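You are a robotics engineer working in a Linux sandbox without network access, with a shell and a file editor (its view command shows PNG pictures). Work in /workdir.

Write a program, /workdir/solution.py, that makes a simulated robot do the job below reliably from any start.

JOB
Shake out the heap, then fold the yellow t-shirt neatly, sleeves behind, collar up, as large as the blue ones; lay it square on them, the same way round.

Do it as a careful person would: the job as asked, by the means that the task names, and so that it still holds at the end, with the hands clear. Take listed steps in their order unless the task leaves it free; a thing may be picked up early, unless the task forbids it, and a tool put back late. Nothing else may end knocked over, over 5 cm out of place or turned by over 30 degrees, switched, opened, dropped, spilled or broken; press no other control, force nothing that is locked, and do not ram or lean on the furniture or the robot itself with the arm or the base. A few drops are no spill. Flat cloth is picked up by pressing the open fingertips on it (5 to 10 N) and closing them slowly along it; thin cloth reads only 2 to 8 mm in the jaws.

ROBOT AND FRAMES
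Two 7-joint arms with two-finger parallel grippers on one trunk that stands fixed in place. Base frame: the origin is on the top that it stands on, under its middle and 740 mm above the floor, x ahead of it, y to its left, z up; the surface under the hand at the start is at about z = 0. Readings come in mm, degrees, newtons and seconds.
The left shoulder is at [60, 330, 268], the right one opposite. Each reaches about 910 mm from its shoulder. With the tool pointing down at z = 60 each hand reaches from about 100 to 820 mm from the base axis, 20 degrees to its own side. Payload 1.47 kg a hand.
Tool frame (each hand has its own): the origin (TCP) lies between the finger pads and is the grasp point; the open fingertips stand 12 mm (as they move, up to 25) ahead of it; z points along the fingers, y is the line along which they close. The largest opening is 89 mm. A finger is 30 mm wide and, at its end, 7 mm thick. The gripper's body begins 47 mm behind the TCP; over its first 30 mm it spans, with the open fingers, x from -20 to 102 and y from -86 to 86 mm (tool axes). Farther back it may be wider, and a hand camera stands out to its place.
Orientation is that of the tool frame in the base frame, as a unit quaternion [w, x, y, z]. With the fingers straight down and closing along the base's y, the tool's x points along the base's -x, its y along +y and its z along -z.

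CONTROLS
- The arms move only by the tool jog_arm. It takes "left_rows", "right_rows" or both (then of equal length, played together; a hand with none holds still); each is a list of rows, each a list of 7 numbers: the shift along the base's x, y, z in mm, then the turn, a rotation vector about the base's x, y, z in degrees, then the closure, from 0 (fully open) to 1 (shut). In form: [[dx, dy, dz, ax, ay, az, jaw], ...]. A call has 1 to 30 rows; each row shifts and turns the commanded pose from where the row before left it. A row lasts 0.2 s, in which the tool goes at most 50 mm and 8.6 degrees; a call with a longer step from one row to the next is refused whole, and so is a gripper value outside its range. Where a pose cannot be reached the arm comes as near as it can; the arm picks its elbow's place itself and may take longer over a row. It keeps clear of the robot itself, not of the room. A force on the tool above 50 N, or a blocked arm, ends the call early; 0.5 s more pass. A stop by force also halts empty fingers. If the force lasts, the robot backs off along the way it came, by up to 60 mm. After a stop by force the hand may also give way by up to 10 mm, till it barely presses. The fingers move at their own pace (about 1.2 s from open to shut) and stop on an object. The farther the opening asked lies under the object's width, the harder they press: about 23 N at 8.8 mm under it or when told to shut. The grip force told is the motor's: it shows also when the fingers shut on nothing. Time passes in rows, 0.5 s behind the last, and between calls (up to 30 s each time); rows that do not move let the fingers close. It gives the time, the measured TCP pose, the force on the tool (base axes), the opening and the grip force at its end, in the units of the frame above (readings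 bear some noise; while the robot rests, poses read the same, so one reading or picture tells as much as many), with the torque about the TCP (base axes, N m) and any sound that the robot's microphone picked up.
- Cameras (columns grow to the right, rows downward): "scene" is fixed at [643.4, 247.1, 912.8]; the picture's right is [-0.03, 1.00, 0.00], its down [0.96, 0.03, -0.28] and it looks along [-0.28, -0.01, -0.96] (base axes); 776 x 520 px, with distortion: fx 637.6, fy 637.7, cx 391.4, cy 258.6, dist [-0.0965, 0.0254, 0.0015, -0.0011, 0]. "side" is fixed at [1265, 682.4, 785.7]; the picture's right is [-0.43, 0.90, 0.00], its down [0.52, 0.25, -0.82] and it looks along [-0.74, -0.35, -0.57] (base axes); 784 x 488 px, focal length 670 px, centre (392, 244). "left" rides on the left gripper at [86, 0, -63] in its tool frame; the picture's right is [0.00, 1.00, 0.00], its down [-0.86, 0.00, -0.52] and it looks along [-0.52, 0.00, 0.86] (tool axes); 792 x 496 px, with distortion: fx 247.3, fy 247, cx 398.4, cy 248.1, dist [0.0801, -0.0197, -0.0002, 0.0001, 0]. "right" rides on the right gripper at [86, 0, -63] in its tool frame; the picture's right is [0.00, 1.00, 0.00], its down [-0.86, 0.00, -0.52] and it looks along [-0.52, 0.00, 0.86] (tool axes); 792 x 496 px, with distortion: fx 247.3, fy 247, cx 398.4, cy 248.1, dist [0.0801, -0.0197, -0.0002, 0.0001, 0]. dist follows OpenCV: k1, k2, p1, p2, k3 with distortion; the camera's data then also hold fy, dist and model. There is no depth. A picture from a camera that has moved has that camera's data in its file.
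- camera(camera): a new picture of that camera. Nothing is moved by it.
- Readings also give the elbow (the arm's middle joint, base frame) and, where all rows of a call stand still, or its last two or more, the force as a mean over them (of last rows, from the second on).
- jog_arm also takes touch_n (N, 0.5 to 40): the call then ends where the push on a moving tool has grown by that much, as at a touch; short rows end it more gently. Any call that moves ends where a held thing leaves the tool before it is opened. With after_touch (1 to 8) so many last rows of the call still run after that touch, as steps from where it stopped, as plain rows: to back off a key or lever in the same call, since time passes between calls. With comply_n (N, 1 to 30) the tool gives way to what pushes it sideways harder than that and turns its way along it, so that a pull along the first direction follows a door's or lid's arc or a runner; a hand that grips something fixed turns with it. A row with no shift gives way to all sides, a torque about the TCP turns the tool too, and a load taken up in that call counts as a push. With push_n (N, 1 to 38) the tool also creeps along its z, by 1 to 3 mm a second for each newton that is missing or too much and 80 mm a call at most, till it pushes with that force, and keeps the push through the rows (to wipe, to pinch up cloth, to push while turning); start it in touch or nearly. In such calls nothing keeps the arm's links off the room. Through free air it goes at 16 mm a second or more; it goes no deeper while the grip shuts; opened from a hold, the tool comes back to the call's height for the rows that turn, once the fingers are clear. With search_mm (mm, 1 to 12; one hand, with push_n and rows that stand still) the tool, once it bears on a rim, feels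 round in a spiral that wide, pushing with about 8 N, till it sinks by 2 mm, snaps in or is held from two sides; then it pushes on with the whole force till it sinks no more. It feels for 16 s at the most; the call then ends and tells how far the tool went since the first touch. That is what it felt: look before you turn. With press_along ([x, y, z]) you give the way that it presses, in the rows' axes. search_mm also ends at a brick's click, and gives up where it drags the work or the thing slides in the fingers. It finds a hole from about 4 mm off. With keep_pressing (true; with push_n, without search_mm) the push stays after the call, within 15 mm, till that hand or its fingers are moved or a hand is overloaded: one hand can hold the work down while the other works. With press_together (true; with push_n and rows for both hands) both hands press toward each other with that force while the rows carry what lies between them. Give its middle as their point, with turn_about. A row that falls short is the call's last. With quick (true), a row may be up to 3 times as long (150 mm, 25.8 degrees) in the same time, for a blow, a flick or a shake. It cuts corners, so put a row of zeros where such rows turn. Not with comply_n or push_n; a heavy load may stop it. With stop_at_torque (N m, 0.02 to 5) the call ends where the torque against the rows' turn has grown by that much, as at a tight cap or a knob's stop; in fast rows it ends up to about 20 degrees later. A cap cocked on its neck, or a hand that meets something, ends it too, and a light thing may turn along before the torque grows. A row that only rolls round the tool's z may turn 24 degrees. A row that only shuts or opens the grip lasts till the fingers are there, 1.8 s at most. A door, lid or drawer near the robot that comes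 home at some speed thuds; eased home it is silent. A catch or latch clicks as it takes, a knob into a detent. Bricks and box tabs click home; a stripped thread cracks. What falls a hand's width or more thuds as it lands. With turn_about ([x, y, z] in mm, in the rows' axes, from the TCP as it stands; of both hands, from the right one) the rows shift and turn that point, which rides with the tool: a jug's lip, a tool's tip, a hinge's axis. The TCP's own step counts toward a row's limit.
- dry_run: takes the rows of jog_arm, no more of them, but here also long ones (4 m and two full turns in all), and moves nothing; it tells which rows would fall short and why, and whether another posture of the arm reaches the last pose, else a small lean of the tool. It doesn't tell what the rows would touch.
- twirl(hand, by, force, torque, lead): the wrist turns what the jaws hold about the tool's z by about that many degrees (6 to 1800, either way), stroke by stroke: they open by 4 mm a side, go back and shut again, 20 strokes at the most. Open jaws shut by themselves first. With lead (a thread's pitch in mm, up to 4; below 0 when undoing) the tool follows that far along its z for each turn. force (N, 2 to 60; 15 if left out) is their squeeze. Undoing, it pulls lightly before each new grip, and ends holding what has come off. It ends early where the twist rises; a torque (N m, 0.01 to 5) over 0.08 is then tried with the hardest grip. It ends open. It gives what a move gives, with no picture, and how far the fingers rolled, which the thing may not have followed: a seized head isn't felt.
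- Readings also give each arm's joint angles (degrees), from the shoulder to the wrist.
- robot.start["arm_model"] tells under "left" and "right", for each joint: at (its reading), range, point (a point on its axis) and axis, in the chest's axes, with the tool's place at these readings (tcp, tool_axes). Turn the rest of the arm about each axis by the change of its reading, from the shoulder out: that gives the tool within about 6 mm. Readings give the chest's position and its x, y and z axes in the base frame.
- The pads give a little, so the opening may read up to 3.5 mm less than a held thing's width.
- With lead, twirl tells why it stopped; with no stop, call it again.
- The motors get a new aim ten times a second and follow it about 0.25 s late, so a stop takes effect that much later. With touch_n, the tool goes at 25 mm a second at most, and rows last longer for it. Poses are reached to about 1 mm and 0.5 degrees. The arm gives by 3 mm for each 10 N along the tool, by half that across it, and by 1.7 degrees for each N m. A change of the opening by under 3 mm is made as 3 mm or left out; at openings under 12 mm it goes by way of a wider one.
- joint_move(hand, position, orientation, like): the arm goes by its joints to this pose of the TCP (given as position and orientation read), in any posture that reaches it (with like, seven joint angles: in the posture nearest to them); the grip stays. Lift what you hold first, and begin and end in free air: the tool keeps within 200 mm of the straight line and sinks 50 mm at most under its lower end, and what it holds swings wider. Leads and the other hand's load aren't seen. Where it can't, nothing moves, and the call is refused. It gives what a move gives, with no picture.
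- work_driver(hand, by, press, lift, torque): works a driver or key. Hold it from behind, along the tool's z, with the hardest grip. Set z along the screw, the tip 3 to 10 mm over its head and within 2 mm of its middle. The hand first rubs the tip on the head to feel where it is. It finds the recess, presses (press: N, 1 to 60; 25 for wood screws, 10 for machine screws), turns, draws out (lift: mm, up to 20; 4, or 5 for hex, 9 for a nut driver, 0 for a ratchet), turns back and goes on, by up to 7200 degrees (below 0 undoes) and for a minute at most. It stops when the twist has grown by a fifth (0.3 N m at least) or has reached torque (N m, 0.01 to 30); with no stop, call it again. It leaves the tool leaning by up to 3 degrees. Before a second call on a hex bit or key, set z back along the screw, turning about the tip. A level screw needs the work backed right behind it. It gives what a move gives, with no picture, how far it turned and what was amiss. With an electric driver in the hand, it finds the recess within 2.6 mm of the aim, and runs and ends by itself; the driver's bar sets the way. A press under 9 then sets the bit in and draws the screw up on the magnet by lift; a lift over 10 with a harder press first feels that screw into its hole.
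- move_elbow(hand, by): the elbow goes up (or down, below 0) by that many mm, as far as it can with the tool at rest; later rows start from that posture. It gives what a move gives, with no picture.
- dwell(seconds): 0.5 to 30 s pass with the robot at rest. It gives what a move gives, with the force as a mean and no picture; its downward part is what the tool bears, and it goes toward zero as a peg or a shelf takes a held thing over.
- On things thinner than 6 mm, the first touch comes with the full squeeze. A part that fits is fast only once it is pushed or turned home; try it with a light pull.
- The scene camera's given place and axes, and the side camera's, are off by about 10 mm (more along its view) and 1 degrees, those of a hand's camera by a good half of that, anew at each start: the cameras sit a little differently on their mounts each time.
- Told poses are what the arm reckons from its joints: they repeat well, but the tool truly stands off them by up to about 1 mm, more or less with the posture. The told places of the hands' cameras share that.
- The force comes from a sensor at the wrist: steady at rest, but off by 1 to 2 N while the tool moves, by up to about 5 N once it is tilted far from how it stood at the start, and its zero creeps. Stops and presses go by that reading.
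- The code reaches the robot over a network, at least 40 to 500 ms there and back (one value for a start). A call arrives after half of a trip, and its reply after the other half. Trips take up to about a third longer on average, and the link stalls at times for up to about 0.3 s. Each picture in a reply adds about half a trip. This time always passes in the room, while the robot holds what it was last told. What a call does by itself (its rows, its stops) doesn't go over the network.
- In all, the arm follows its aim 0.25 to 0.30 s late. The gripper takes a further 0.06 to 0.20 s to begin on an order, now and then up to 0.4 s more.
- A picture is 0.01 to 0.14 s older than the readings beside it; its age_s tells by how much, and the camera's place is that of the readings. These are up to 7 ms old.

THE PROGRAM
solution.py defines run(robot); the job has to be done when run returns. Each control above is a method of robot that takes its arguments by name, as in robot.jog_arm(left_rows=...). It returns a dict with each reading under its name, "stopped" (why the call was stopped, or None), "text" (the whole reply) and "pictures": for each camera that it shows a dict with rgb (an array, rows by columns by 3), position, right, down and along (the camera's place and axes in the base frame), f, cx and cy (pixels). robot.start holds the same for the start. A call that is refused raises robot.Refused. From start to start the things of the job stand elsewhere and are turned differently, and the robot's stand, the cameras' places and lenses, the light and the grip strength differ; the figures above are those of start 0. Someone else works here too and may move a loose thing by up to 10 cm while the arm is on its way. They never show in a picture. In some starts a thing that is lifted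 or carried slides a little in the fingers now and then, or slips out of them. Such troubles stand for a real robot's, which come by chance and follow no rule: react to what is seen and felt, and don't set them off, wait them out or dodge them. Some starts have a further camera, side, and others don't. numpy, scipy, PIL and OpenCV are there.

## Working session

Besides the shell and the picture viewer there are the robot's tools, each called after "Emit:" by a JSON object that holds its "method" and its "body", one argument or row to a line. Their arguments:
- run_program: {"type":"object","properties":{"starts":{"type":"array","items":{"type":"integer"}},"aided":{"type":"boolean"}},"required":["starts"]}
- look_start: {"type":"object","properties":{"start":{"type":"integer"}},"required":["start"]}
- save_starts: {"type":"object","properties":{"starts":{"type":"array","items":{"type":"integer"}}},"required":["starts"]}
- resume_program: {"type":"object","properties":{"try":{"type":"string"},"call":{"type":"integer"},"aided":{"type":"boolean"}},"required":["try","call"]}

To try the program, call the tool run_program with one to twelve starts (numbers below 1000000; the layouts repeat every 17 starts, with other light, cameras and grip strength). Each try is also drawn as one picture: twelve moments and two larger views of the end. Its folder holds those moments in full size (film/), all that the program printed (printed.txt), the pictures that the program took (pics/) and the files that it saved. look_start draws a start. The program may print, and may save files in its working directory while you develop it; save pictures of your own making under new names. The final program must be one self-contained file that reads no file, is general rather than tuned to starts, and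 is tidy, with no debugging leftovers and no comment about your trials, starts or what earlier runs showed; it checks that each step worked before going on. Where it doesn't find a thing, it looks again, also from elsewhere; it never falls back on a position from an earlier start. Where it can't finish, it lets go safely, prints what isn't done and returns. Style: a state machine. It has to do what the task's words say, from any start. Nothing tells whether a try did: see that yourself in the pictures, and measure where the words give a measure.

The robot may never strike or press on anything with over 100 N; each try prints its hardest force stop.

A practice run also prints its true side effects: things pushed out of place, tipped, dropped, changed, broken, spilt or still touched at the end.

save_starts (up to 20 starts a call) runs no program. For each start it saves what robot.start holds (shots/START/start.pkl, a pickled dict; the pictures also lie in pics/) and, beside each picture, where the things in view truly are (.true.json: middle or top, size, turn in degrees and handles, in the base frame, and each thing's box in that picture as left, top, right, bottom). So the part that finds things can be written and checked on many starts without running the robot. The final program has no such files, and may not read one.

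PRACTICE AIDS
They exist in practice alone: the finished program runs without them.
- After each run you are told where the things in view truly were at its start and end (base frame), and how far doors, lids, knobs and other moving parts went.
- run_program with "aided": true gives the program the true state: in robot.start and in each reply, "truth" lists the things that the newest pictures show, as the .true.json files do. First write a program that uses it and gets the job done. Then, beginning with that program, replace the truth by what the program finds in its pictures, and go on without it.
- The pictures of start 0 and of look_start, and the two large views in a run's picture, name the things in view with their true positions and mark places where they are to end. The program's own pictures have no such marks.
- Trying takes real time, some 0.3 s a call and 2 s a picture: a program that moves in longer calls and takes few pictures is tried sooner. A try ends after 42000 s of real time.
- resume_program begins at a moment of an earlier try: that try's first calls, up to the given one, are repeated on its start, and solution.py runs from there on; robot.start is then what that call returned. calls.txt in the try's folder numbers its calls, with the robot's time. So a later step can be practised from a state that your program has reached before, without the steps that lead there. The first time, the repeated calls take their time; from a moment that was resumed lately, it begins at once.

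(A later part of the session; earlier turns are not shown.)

```bash
cd /workdir && cat src/a_geom.py src/b_arm.py
```

```text
import base64
import contextlib
import functools
import itertools
from enum import Enum

import cv2
import numpy as np
from scipy import ndimage as ndi
from scipy.optimize import least_squares
from scipy.spatial.transform import Rotation

HANDS = ("left", "right")
UP = np.array([0.0, 0.0, 1.0])
CORNERS = np.array([(-1, -1), (1, -1), (1, 1), (-1, 1)])


class Trouble(Exception):
    """A step did not work; the state machine looks again and goes on from what it sees."""


class Slip(Trouble):
    """The cloth has left a hand."""


class NoWay(Trouble):
    """The arms cannot do a step where the shirt lies."""


class Unfinished(Exception):
    """The job cannot be finished."""


# ---------------------------------------------------------------- geometry

def other(hand):
    return "left" if hand == "right" else "right"


def norm(v):
    return np.linalg.norm(v, axis=-1)


def unit(v):
    v = np.asarray(v, float)
    return v / np.maximum(norm(v), 1e-9)[..., None]


def heading(degrees):
    """The level unit vector at this angle from the base's x."""
    a = np.radians(degrees)
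    return np.stack([np.cos(a), np.sin(a), 0 * a], -1)


def bearing(v):
    return np.degrees(np.arctan2(v[..., 1], v[..., 0]))


def wrap(degrees):
    return (degrees + 180) % 360 - 180


def at_height(p, z):
    return np.array([p[0], p[1], z], float)


def spin(rotvec):
    """Rotation matrices of rotation vectors (radians)."""
    rotvec = np.asarray(rotvec, float)
    return Rotation.from_rotvec(rotvec.reshape(-1, 3)).as_matrix().reshape(rotvec.shape + (3,))


def turn_between(a, b):
    """The rotation vectors that take frames a to frames b."""
    m = b @ np.swapaxes(a, -1, -2)
    return Rotation.from_matrix(m.reshape(-1, 3, 3)).as_rotvec().reshape(m.shape[:-1])


def tool_down(yaw, lean=0.0, toward=0.0):
    """Fingers down with the tool's x at this yaw, then leant so that they point toward a bearing."""
    x = heading(yaw)
    frame = np.stack([x, np.cross(-UP, x), 0 * x - UP], -1)
    return spin(np.radians(lean)[..., None] * np.cross(-UP, heading(toward))) @ frame


def segment_distance(p, a, b):
    a, b = np.asarray(a, float), np.asarray(b, float)
    t = np.clip((p - a) @ (b - a) / max((b - a) @ (b - a), 1e-9), 0, 1)
    return norm(p - a - t[..., None] * (b - a))


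class Frame:
    """Level axes of a shirt: up points to its collar, side to the right of that. May stand for many at once."""

    def __init__(self, origin, angle):
        self.origin, self.angle = np.asarray(origin, float) * [1, 1, 0], angle
        self.up, self.side = heading(angle), heading(angle - 90)

    def __getitem__(self, index):
        return Frame(self.origin[index], self.angle[index])

    def at(self, local):
        """The places of points given as (side, up)."""
        local = np.asarray(local, float)
        origin = self.origin if local.ndim == 1 else self.origin[..., None, :]
        return origin + local @ np.stack([self.side, self.up], -2)

    def local(self, points):
        offset = points - self.origin
        return np.stack([(offset * self.side).sum(-1), (offset * self.up).sum(-1)], -1)


class Box(Frame):
    """A folded shirt or a pile of them, with its origin in the middle; the size is width and length."""

    def __init__(self, origin, angle, size, height=0.0):
        super().__init__(origin, angle)
        self.size, self.height = np.array(size, float), height

    def __getitem__(self, index):
        return Box(self.origin[index], self.angle[index], self.size, self.height)

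    def facing(self, angle):
        """The same rectangle, with that one of its four edges up which is nearest to the angle."""
        quarters = round(wrap(angle - self.angle) / 90)
        return Box(self.origin, self.angle + 90 * quarters, np.roll(self.size, quarters), self.height)

    def toward(self, goal, share):
        """Where it is after a share of the arc to the goal, turning evenly about one point."""
        turn, chord = wrap(goal.angle - self.angle), goal.origin - self.origin
        length = norm(chord) * share * np.sinc(share * turn / 360) / np.sinc(turn / 360)
        shift = length[..., None] * heading(bearing(chord) + (share - 1) * turn / 2)
        return Box(self.origin + shift, self.angle + share * turn, self.size)

    def outside(self, points):
        beyond = np.abs(self.local(points)) - self.size / 2
        return norm(np.maximum(beyond, 0)) + np.minimum(beyond.max(-1), 0)

    def corners(self, margin=0.0):
        return self.at(CORNERS * (self.size / 2 + margin))


class View:
    """A picture with its camera's data."""

    def __init__(self, picture):
        self.rgb = picture["rgb"]
        self.position = np.array(picture["position"], float)
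        self.axes = np.array([picture["right"], picture["down"], picture["along"]], float)
        self.lens = np.array([[picture["f"], 0, picture["cx"]],
                              [0, picture.get("fy", picture["f"]), picture["cy"]], [0, 0, 1.0]])
        self.dist = np.array(picture.get("dist", np.zeros(5)), float)

    def pixels(self, local):
        """Pixels of points given in the camera's axes; far outside the picture where not in view."""
        z = np.maximum(local[..., 2], 1e-3)
        x, y = local[..., 0] / z, local[..., 1] / z
        r2 = np.minimum(x * x + y * y, 100)
        (fx, _, cx), (_, fy, cy) = self.lens[:2]
        k1, k2, p1, p2, k3 = self.dist
        gain = 1 + r2 * (k1 + r2 * (k2 + r2 * k3))
        u = fx * (x * gain + 2 * p1 * x * y + p2 * (r2 + 2 * x * x)) + cx
        v = fy * (y * gain + p1 * (r2 + 2 * y * y) + 2 * p2 * x * y) + cy
        ahead = (local[..., 2] > 1) & (r2 < 1.1 * (cx * cx + cy * cy) / fx ** 2 + 0.1)
        return np.where(ahead[..., None], np.stack([u, v], -1), -999).astype(np.float32)

    def project(self, points):
        return self.pixels((points - self.position) @ self.axes.T)

    def holds(self, pixels):
        return ((pixels > 2) & (pixels < np.array(self.rgb.shape[1::-1]) - 3)).all(-1)


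# ---------------------------------------------------------------- the arms and the room

# Spheres round the right arm standing upright: link, place from the shoulder, radius. The left is its mirror image.
LINK_SPHERES = np.array([
    (0, 0, 0, -225, 54), (0, 0, 0, -150, 46), (0, 0, 0, -70, 46), (0, 0, 15, 0, 50),
    (1, 0, 75, 0, 52), (1, 0, 80, 65, 50), (1, 0, 65, 135, 52), (1, 0, 0, 155, 48),
    (2, 10, 0, 225, 48), (2, 52, 15, 293, 48), (2, 52, -30, 293, 48),
    (3, 52, -80, 293, 48), (3, 15, -80, 345, 48), (3, -25, -60, 390, 48), (3, -25, 0, 400, 47),
    (4, -25, 0, 470, 44), (4, -25, -50, 555, 40), (4, -25, -55, 635, 42),
    (5, -25, 0, 635, 45), (5, -101, 0, 625, 48), (5, -101, 0, 700, 46)], float)
# A hand's place is that of its shut fingertips, this far ahead of the TCP.
TIP = 25.0
# Spheres round the gripper and its camera, in tool axes from the fingertips.
TOOL_SPHERES = np.array([(0, 0, -155, 52), (0, 0, -110, 48), (0, 52, -73, 30), (0, -52, -73, 30),
                         (86, 0, -88, 24), (-45, 0, -115, 25), (0, 0, -35, 22)], float)
RADII = np.r_[LINK_SPHERES[:, 4], TOOL_SPHERES[:, 3]]
SHOULDER, WRIST, GRIPPER = 8, 17, len(LINK_SPHERES)   # where these parts end or begin among the spheres
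FLOOR_GRACE = np.r_[[999] * SHOULDER, [12] * (GRIPPER - SHOULDER), 12, 12, 32, 32, 12, 12, 999]
POLE = [((0, 0, 0), (0, 0, 60), 50), ((45, 0, 100), (-100, 0, 100), 32),
        ((-5, 0, 120), (-160, 0, 780), 24), ((-110, -25, 825), (-110, 25, 825), 75)]
STRAIGHT_ELBOW = 26.0
ROOMY = 40.0        # a gap that leaves room to spare
TUCKED = np.array([0, -42, 0, 156, 0, 66, 0])     # joint angles with the arm drawn in
TABLE_LENGTH, TABLE_DEPTH = 1430.0, 810.0
SHELF_DEPTH, SHELF_HEIGHT, SHELF_MARGIN = 300.0, 678.0, 30.0


class Arm:
    """Kinematics of one arm, for many postures at once (radians)."""

    def __init__(self, model, chest, mirrored):
        self.at = np.radians(model["at"])
        self.limits = np.radians(model["range"])
        self.points = np.array(model["point"]) + chest
        self.axes = unit(model["axis"])
        self.base = at_height(self.points[0], 0)
        self.tool = Rotation.from_matrix(np.array(model["tool_axes"]).T).as_matrix()
        self.tip = np.array(model["tcp"]) + chest + TIP * self.tool[:, 2]
        self.cross = np.array([np.cross(np.eye(3), a) for a in self.axes])
        self.cross2 = self.cross @ self.cross
        turns, shifts = self.chain(np.zeros((1, 7)))
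        link = LINK_SPHERES[:, 0].astype(int)
        upright = self.points[0] + LINK_SPHERES[:, 1:4] * [1, -1 if mirrored else 1, 1]
        self.link = np.r_[link, np.full(len(TOOL_SPHERES), 6)]
        self.centres = np.r_[np.einsum("sab,sa->sb", turns[0, link], upright - shifts[0, link]),
                             self.tip + TOOL_SPHERES[:, :3] @ self.tool.T]

    def chain(self, q):
        d = (q - self.at)[..., None, None]
        turns = np.eye(3) + np.sin(d) * self.cross + (1 - np.cos(d)) * self.cross2
        shifts = self.points[..., None] - turns @ self.points[..., None]
        for j in range(1, 7):
            shifts[:, j] = shifts[:, j - 1] + turns[:, j - 1] @ shifts[:, j]
            turns[:, j] = turns[:, j - 1] @ turns[:, j]
        return turns, shifts[..., 0]

    def pose(self, q):
        turns, shifts = self.chain(q)
        return turns[:, 6] @ self.tip + shifts[:, 6], turns[:, 6] @ self.tool

    def spheres(self, q):
        turns, shifts = self.chain(q)
        return np.einsum("nsab,sb->nsa", turns[:, self.link], self.centres) + shifts[:, self.link]

    def plainness(self, q):
        """Above 0 where a joint move can be trusted to end in the posture: the wrist is well ahead of the first axis."""
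        wrist = self.spheres(q)[:, WRIST + 1] - self.base
        return np.minimum(200 * (q[:, 1] + 1), (wrist * heading(np.degrees(q[:, 0] * self.axes[0, 2]))).sum(1) - 110)

    def plain(self, q):
        return self.plainness(q) > 0

    def follow(self, q, position, frame, steps):
        """Go toward tool poses with the least joint motion, as the arm's controller does. Also gives the miss."""
        for _ in range(steps):
            turns, shifts = self.chain(q)
            tip = turns[:, 6] @ self.tip + shifts[:, 6]
            axes = (turns @ self.axes[..., None])[..., 0]
            levers = tip[:, None] - (turns @ self.points[..., None])[..., 0] - shifts
            jacobian = np.concatenate([np.cross(axes, levers), 200 * axes], 2)
            m = frame @ np.swapaxes(turns[:, 6] @ self.tool, 1, 2)
            twist = np.stack([m[:, 2, 1] - m[:, 1, 2], m[:, 0, 2] - m[:, 2, 0], m[:, 1, 0] - m[:, 0, 1]], 1) / 2
            angle = np.arctan2(norm(twist), (np.einsum("nii->n", m) - 1) / 2)
            error = np.c_[position - tip, 200 * unit(twist) * angle[:, None]]
            gram = np.swapaxes(jacobian, 1, 2) @ jacobian + 30 * np.eye(6)
            dq = (jacobian @ np.linalg.solve(gram, error[..., None]))[..., 0]
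            dq *= np.minimum(1, 0.5 / np.maximum(np.abs(dq).max(1), 1e-9))[:, None]
            q = np.clip(q + dq, self.limits[:, 0], self.limits[:, 1])
        return q, norm(error)

    def postures(self, position, frame, swivel):
        """An elbow-up posture for each tool pose, with the elbow swung out by about so much. Also gives the miss."""
        wrist = position - 272 * frame[:, :, 2] - self.points[0]
        around = np.arctan2(wrist[:, 1], wrist[:, 0])
        reach = np.clip(norm(wrist) - 50, 120, 620)
        hand = self.axes[0, 2]
        q = np.zeros((len(position), 7))
        q[:, 2] = swivel
        q[:, 0] = hand * around - 0.7 * q[:, 2]
        q[:, 3] = 0.4 + np.arccos((reach ** 2 - 298 ** 2 - 351 ** 2) / (2 * 298 * 351))
        q[:, 1] = np.arctan2(norm(wrist[:, :2]), wrist[:, 2]) - 0.5 * q[:, 3]
        q[:, 5] = np.pi - q[:, 1] - q[:, 3]
        twist = turn_between(self.pose(q)[1], frame)
        q[:, 6] = -hand * twist[:, 2]
        return self.follow(np.clip(q, self.limits[:, 0], self.limits[:, 1]), position, frame, 14)


class Room:
    """The table, with a wall and shelves along one side, a wall at one end and a fan off the other."""

    def __init__(self, angle, end, wall):
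        self.axes = np.array([heading(angle), heading(angle + 90), UP])   # to the free end, to the wall, up
        self.end, self.wall = end, wall
        self.pile = None

    def on_table(self, points):
        """How far inside the table's outline the points lie."""
        u, v = points @ self.axes[0] - self.end, points @ self.axes[1] - self.wall
        return np.minimum(np.minimum(-u, u + TABLE_LENGTH), np.minimum(-v, v + TABLE_DEPTH))

    def from_walls(self, points):
        return np.minimum(self.wall - points @ self.axes[1], points @ self.axes[0] - self.end + TABLE_LENGTH)

    def ground(self, points):
        """The height at which cloth would lie at these points: it drapes down from the pile."""
        if self.pile is None:
            return 0 * points[..., 0]
        return self.pile.height * np.clip(0.85 - self.pile.outside(points) / 50, 0, 1)

    def gaps(self, centres):
        """The gap between each sphere of an arm and the nearest fixed thing."""
        u, v, z = np.moveaxis(centres @ self.axes.T - [self.end, self.wall, 0], -1, 0)
        beside, below = np.maximum(-SHELF_DEPTH - v, 0), np.maximum(SHELF_HEIGHT - z, 0)
        shelf = np.sqrt(beside ** 2 + below ** 2 + np.maximum(u - 10, 0) ** 2)
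        along = np.maximum(np.minimum(np.abs(u + 215), np.abs(u + TABLE_LENGTH - 215)) - 25, 0)
        bracket = np.sqrt(along ** 2 + np.maximum(-255 - v, 0) ** 2 + np.maximum(SHELF_HEIGHT - 25 - z, 0) ** 2)
        fan = np.sqrt((u - 470) ** 2 + (v + 420) ** 2 + (z - 250) ** 2) - 260
        gap = np.minimum.reduce([shelf - SHELF_MARGIN, bracket - SHELF_MARGIN / 2, fan, -v, u + TABLE_LENGTH])
        for a, b, radius in POLE:
            gap = np.minimum(gap, segment_distance(centres, a, b) - radius)
        floor = np.hypot(z - self.ground(centres), np.minimum(self.on_table(centres), 0))
        return np.minimum(gap, floor + FLOOR_GRACE) - RADII


def sphere_gaps(a, a_radii, b, b_radii):
    """For each sphere of a, the gap to the nearest of b."""
    squares = (a * a).sum(-1)[..., None] + (b * b).sum(-1)[..., None, :] - 2 * a @ np.swapaxes(b, -1, -2)
    return (np.sqrt(np.maximum(squares, 0)) - b_radii).min(-1) - a_radii


def sag(frame, opening):
    """How far the lowest corner of the fingertips of a leaning hand lies under their middle."""
    return np.abs(frame[..., 2, :2]) @ [15, opening / 2 + 4]


def easy_lean(away):
    """How far the tool had best lean outward at points this far from its arm's foot: more where high or far."""
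    radius, z = norm(away[..., :2]), away[..., 2]
    return np.maximum(np.clip((z - 200) * 0.22, 0, 75) * np.clip((radius - 220) / 250, 0, 1),
                      np.clip((np.hypot(radius, 0.5 * z) - 660) * 0.27, 0, 70))


class Planner:
    """Finds postures and paths that keep the arms off the room, the pole and each other."""

    def __init__(self, arms, room):
        self.arms, self.room = arms, room
        self.rng = np.random.default_rng(0)
        # What stays of an arm wherever it is moved aside: its column and the room round its shoulder.
        rank = np.arange(len(RADII))
        column = np.where(rank[:, None] < 4, UP * (45 + 70 * rank[:, None]),
                          55 * heading(60.0 * rank) + UP * (270 + 60 * ((rank[:, None] - 4) // 6)))
        self.columns = {hand: arm.base + column for hand, arm in arms.items()}
        # What hanging cloth has to pass: x, y and radius of the feet, the pole and the bar on it.
        self.posts = np.array([(*arm.base[:2], 52) for arm in arms.values()] + [(0, 0, 46), (-70, 0, 36)])

    def gaps(self, centres, others=None):
        """The gaps from an arm's spheres to the room, to its own shoulder and to the other arm's spheres."""
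        own = sphere_gaps(centres[..., WRIST:, :], RADII[WRIST:], centres[..., :SHOULDER + 1, :], RADII[:SHOULDER + 1])
        between = [] if others is None else [sphere_gaps(centres, RADII, others, RADII)]
        return np.concatenate([self.room.gaps(centres)[..., 4:], own + 5, *between], -1)

    def clearance(self, hand, q, others=None):
        return self.gaps(self.arms[hand].spheres(q), others).min(-1)

    def faults(self, hand, q, miss, gaps):
        """What is amiss in each posture: 0 where there is room to spare, over 3 where it will not do."""
        limits = self.arms[hand].limits
        spare = np.degrees(np.minimum(q - limits[:, 0], limits[:, 1] - q))
        spare[..., 3] = np.minimum(spare[..., 3], (np.degrees(q[..., 3]) - STRAIGHT_ELBOW) / 2)
        return np.maximum(np.concatenate([(ROOMY - gaps) / 9, (10 - spare) / 2.5, miss[..., None] / 3 - 1], -1), 0)

    def strain(self, hand, q, miss, others=None):
        """Under 1 for a posture with room to spare, over 10 for one that will not do."""
        return self.faults(hand, q, miss, self.gaps(self.arms[hand].spheres(q), others)).max(-1) ** 2

    def tucked(self, hand):
        """A posture with the arm drawn in and turned to where it has room."""
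        q = np.radians(TUCKED + self.rng.normal(size=(12, 7)) * [50, 5, 5, 4, 5, 10, 30])
        return q[(self.clearance(hand, q, self.columns[other(hand)]) + 99 * self.arms[hand].plain(q)).argmax()]

    def route(self, hand, start, goal, others, floor):
        """Postures that lead from start to goal by straight joint moves, the hand staying above floor.
        Among the postures tried on the way are some with the arm tucked in, to turn past the pole."""
        arm = self.arms[hand]
        ends = np.array([start, goal])
        at_ends = self.clearance(hand, ends, others)
        floor = min(floor, arm.pose(ends)[0][:, 2].min() - 15)

        def roomy(q):
            """Only near a tight start or goal may the arm be as tight as there."""
            least = (at_ends - 3 + 25 * np.abs(q[:, None] - ends).max(2)).min(1)
            return self.clearance(hand, q, others) > np.minimum(least, 22)

        def free(a, b):
            q = (a[:, None] + np.linspace(0, 1, 22)[:, None] * (b - a)[:, None]).reshape(-1, 7)
            ok = roomy(q) & (arm.pose(q)[0][:, 2] > floor)
            return ok.reshape(len(a), -1).all(1)

        if free(ends[:1], ends[1:])[0]:
            return [goal]
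        trees = [[[start]], [[goal]]]
        for attempt in range(14):
            mix = self.rng.uniform(-0.1, 1.1, size=(150, 7))
            via = start + mix * (goal - start) + self.rng.normal(size=(150, 7)) * (0.2 + 0.06 * attempt)
            if attempt:
                via[:60, 1:6] = np.radians(TUCKED[1:6] + self.rng.normal(size=(60, 5)) * [12, 12, 9, 15, 20])
                via[:30, 0] = ends[np.arange(30) % 2, 0] + 0.15 * self.rng.normal(size=30)
            via = np.clip(via, arm.limits[:, 0] + 0.1, arm.limits[:, 1] - 0.1)
            via = via[roomy(via) & arm.plain(via)]
            if not len(via):
                continue
            links = []
            for tree in trees:
                tips = np.array([branch[-1] for branch in tree])
                nearest = np.abs(via[:, None] - tips).max(2).argmin(1)
                links.append((nearest, free(tips[nearest], via)))
            both = np.flatnonzero(links[0][1] & links[1][1])
            if len(both):
                paths = [trees[0][links[0][0][i]] + [via[i]] + trees[1][links[1][0][i]][::-1] for i in both]
                path = min(paths, key=lambda path: np.abs(np.diff(path, axis=0)).max(1).sum())
                short = [start]
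                while len(path) > 1:
                    reached = free(np.tile(path[0], (len(path) - 1, 1)), np.array(path[1:]))
                    path = path[1 + max(np.flatnonzero(reached), default=0):]
                    short.append(path[0])
                return short[1:]
            for tree, (nearest, ok) in zip(trees, links):
                tree += [tree[nearest[i]] + [via[i]] for i in np.flatnonzero(ok)[:25]]
        return None


class Key:
    """A key point of a hand's path. The tool points down at a yaw and leans along a level vector, in degrees.
    The planner may add as much turn about the tool's x (roll), y (pitch) and z (swing) as given, and may shift
    the hands together along x, y and z and turn them about their middle by as much as they may roam.
    A key that leaves no turn open gets what the key before it gets."""

    def __init__(self, position, yaw, loose=(0, 0, 0), lean=0 * UP, roam=(0, 0, 0, 0)):
        self.position, self.yaw = np.array(position, float), float(yaw)
        self.loose, self.lean, self.roam = loose, lean, roam

    def frame(self):
        return tool_down(self.yaw, norm(self.lean), bearing(self.lean))


def between_keys(places, frames, stages):
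    """Poses part of the way from key to key: stage 2.5 is midway between keys 2 and 3."""
    key = np.minimum(np.asarray(stages).astype(int), places.shape[-2] - 2)
    share = (stages - key)[..., None]
    turn = turn_between(frames[..., key, :, :], frames[..., key + 1, :, :])
    return ((1 - share) * places[..., key, :] + share * places[..., key + 1, :], spin(share * turn) @ frames[..., key, :, :])


class Course:
    """The way of one hand or both along their keys. What the keys leave open is settled by numbers from -1 to 1:
    for each hand the swivel of its elbow at the start and its turns at each key, then the roaming at each key."""

    def __init__(self, planner, keys):
        self.planner, self.hands = planner, list(keys)
        self.places, self.yaws, self.loose, self.wanted = (
            {hand: np.array([part(key) for key in keys[hand]], float) for hand in keys}
            for part in (lambda key: key.position, lambda key: key.yaw, lambda key: key.loose, Key.frame))
        self.roam = np.array([key.roam for key in keys[self.hands[0]]], float)
        self.count = count = len(self.roam)
        self.leads = np.maximum.accumulate(np.arange(count) * self.loose[self.hands[0]].any(1))
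        self.play = np.concatenate([np.r_[1, self.loose[hand].ravel()] for hand in keys] + [self.roam.ravel()])
        index = np.arange(len(self.play))
        self.numbers = {hand: np.r_[index[k * (1 + 3 * count):][:1 + 3 * count], index[-4 * count:]] for k, hand in enumerate(keys)}
        legs = np.max([np.maximum(norm(np.diff(self.places[hand], axis=0)) / 70, np.abs(np.diff(self.yaws[hand])) / 20)
                       for hand in keys], 0)
        self.stages = np.r_[0, np.concatenate([key + np.linspace(0, 1, int(leg) + 2)[1:] for key, leg in enumerate(legs)])]
        self.begun = None       # the arms' postures at the first of the stages, once they are on their way
        self.grips = self.settled = self.postures = self.strain = self.cost = None

    def key_poses(self, hand, numbers):
        turns = (numbers[:, 1:1 + 3 * self.count].reshape(-1, self.count, 3) * self.loose[hand])[:, self.leads]
        roams = (numbers[:, -4 * self.count:].reshape(-1, self.count, 4) * self.roam)[:, self.leads]
        axes = np.radians(turns[..., None, :]) * tool_down(self.yaws[hand])
        both = spin(np.radians(roams[..., 3:]) * UP)
        frames = both @ spin(axes[..., 2]) @ spin(axes[..., 0] + axes[..., 1]) @ self.wanted[hand]
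        middle = np.mean(list(self.places.values()), 0)
        places = middle + roams[..., :3] + (both @ (self.places[hand] - middle)[..., None])[..., 0]
        return places + sag(frames, 0.0)[..., None] * UP, frames

    def poses(self, stage):
        """Each hand's place and frame at a key, or part of the way on to the next."""
        keys = {hand: self.key_poses(hand, self.settled[None, self.numbers[hand]]) for hand in self.hands}
        return {hand: between_keys(places[0], frames[0], np.float64(stage)) for hand, (places, frames) in keys.items()}

    def track(self, hand, numbers):
        """One arm's postures, spheres and faults at all stages, and what else is not to its liking."""
        planner, arm = self.planner, self.planner.arms[hand]
        places, frames = self.key_poses(hand, numbers)
        if self.begun:
            q, miss = np.tile(self.begun[hand], (len(numbers), 1)), np.zeros(len(numbers))
            places[:, int(self.stages[0])], frames[:, int(self.stages[0])] = arm.pose(q)
        else:
            q, miss = arm.postures(places[:, 0], frames[:, 0], 1.3 * numbers[:, 0])
            miss = np.maximum(miss, 13 - 0.4 * arm.plainness(q))
        places, frames = between_keys(places, frames, self.stages)
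        steps = [(q, miss)]
        for stage in range(1, len(self.stages)):
            steps.append(arm.follow(steps[-1][0], places[:, stage], frames[:, stage], 3))
        q, miss = (np.stack(part, 1) for part in zip(*steps))
        centres = arm.spheres(q.reshape(-1, 7)).reshape(*miss.shape, -1, 3)
        gaps = planner.gaps(centres, planner.columns[other(hand)] if len(self.hands) == 1 else None)
        angles = np.degrees(q)
        # The controller is hard to foretell with the elbow shut or swung far out, or with the wrist straight.
        unsure = np.maximum(np.c_[angles[..., 3] - 145, np.abs(angles[..., 2]) - 75, 25 - np.abs(angles[..., 5])], 0) / 20
        dislikes = np.c_[unsure, 0.8 * np.diff(q, axis=1).reshape(len(q), -1), 0.5 * numbers]
        return q, centres, planner.faults(hand, q, miss, gaps).reshape(len(q), -1), dislikes

    def judge(self, settings):
        """For many settings of the numbers: the residuals of each arm and of the pair, the strain and the postures."""
        faults, dislikes, postures, centres = {}, {}, {}, {}
        for hand in self.hands:
            numbers, back = np.unique(settings[:, self.numbers[hand]], axis=0, return_inverse=True)
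            postures[hand], centres[hand], faults[hand], dislikes[hand] = (part[back.ravel()] for part in self.track(hand, numbers))
        if len(self.hands) == 2:
            left, right = centres["left"], centres["right"]
            cloth = left[..., -1:, :2] + np.linspace(0, 1, 6)[:, None] * (right - left)[..., -1:, :2]
            gaps = np.concatenate([sphere_gaps(left, RADII, right, RADII),
                                   sphere_gaps(cloth, -20, self.planner.posts[:, :2], self.planner.posts[:, 2])], -1)
            faults["pair"] = np.maximum(ROOMY - gaps, 0).reshape(len(gaps), -1) / 9
        residuals = {part: np.c_[0.6 * amiss ** 1.5, dislikes.get(part, amiss[:, :0])] for part, amiss in faults.items()}
        return residuals, np.max([amiss.max(1) for amiss in faults.values()], 0) ** 2, postures

    def choose(self, settings):
        """Keep the best of these settings."""
        residuals, strains, postures = self.judge(settings)
        costs = sum((part ** 2).sum(1) for part in residuals.values())
        best = costs.argmin()
        self.settled, self.strain, self.cost = settings[best], strains[best], costs[best]
        self.postures = {hand: postures[hand][best] for hand in self.hands}

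    def draft(self, count=64):
        """Settle the numbers roughly: draw some round an easy lean, and pair the best of each hand."""
        rng, settings = self.planner.rng, np.zeros((count, len(self.play)))
        for hand in self.hands:
            away, loose = self.places[hand] - self.planner.arms[hand].base, np.maximum(self.loose[hand], 1)
            easy = np.einsum("kab,ka->kb", tool_down(self.yaws[hand]), easy_lean(away)[:, None] * heading(bearing(away) - 90))
            drift = (0.85 * rng.normal(size=(count, 1, 3)) + 0.35 * rng.normal(size=(count, self.count, 3))) * np.linspace(0, 1.5, count)[:, None, None]
            turns = np.clip(easy / loose, -1, 1) + 0.5 * drift * np.minimum(loose, 50) / loose
            settings[:, self.numbers[hand][:1 + turns[0].size]] = np.c_[0.45 * rng.normal(size=count), turns.reshape(count, -1)]
        settings = np.clip(settings, -1, 1) * (self.play > 0)
        residuals, pairs = self.judge(settings)[0], np.zeros((7 ** len(self.hands), len(self.play)))
        for hand, ranks in zip(self.hands, np.indices([7] * len(self.hands))):
            best = np.argsort((residuals[hand] ** 2).sum(1))[ranks.ravel()]
            pairs[:, self.numbers[hand]] = settings[best][:, self.numbers[hand]]
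        self.choose(pairs)
        return self

    def polish(self, rounds=14):
        """Improve the numbers by damped least squares."""
        nudges = 0.02 * np.eye(len(self.play))[self.play > 0]
        for done in range(rounds):
            cost, now = self.cost, self.settled
            residuals = np.concatenate(list(self.judge(np.r_[[now], now + nudges])[0].values()), 1)
            slopes = residuals[1:] - residuals[0]
            pull = -slopes @ residuals[0]
            free = np.sign(pull) * now[self.play > 0] < 1
            gram = slopes[free] @ slopes[free].T
            steps = [np.linalg.solve(gram + damping * np.eye(len(gram)), pull[free]) @ nudges[free]
                     for damping in 2e-5 * max(cost, 10) * 4.0 ** np.arange(-1, 6)]
            self.choose(np.clip(now + np.r_[[0 * now], steps], -1, 1))
            if self.cost > cost - max(0.04 * cost, 0.4) or (self.strain > 14 and self.cost * (self.cost / cost) ** (rounds - done) > 600):
                break
        return self

    def go_on(self, key, postures):
        """Reckon the rest of the way anew from the arms' true postures at a key. Tells whether it can be done."""
        self.begun, self.stages = postures, self.stages[self.stages >= key]
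        planned = self.strain
        self.choose(self.settled[None])
        if self.strain > max(planned + 1.5, 5):
            self.polish(5)
        return self.strain < 14
```

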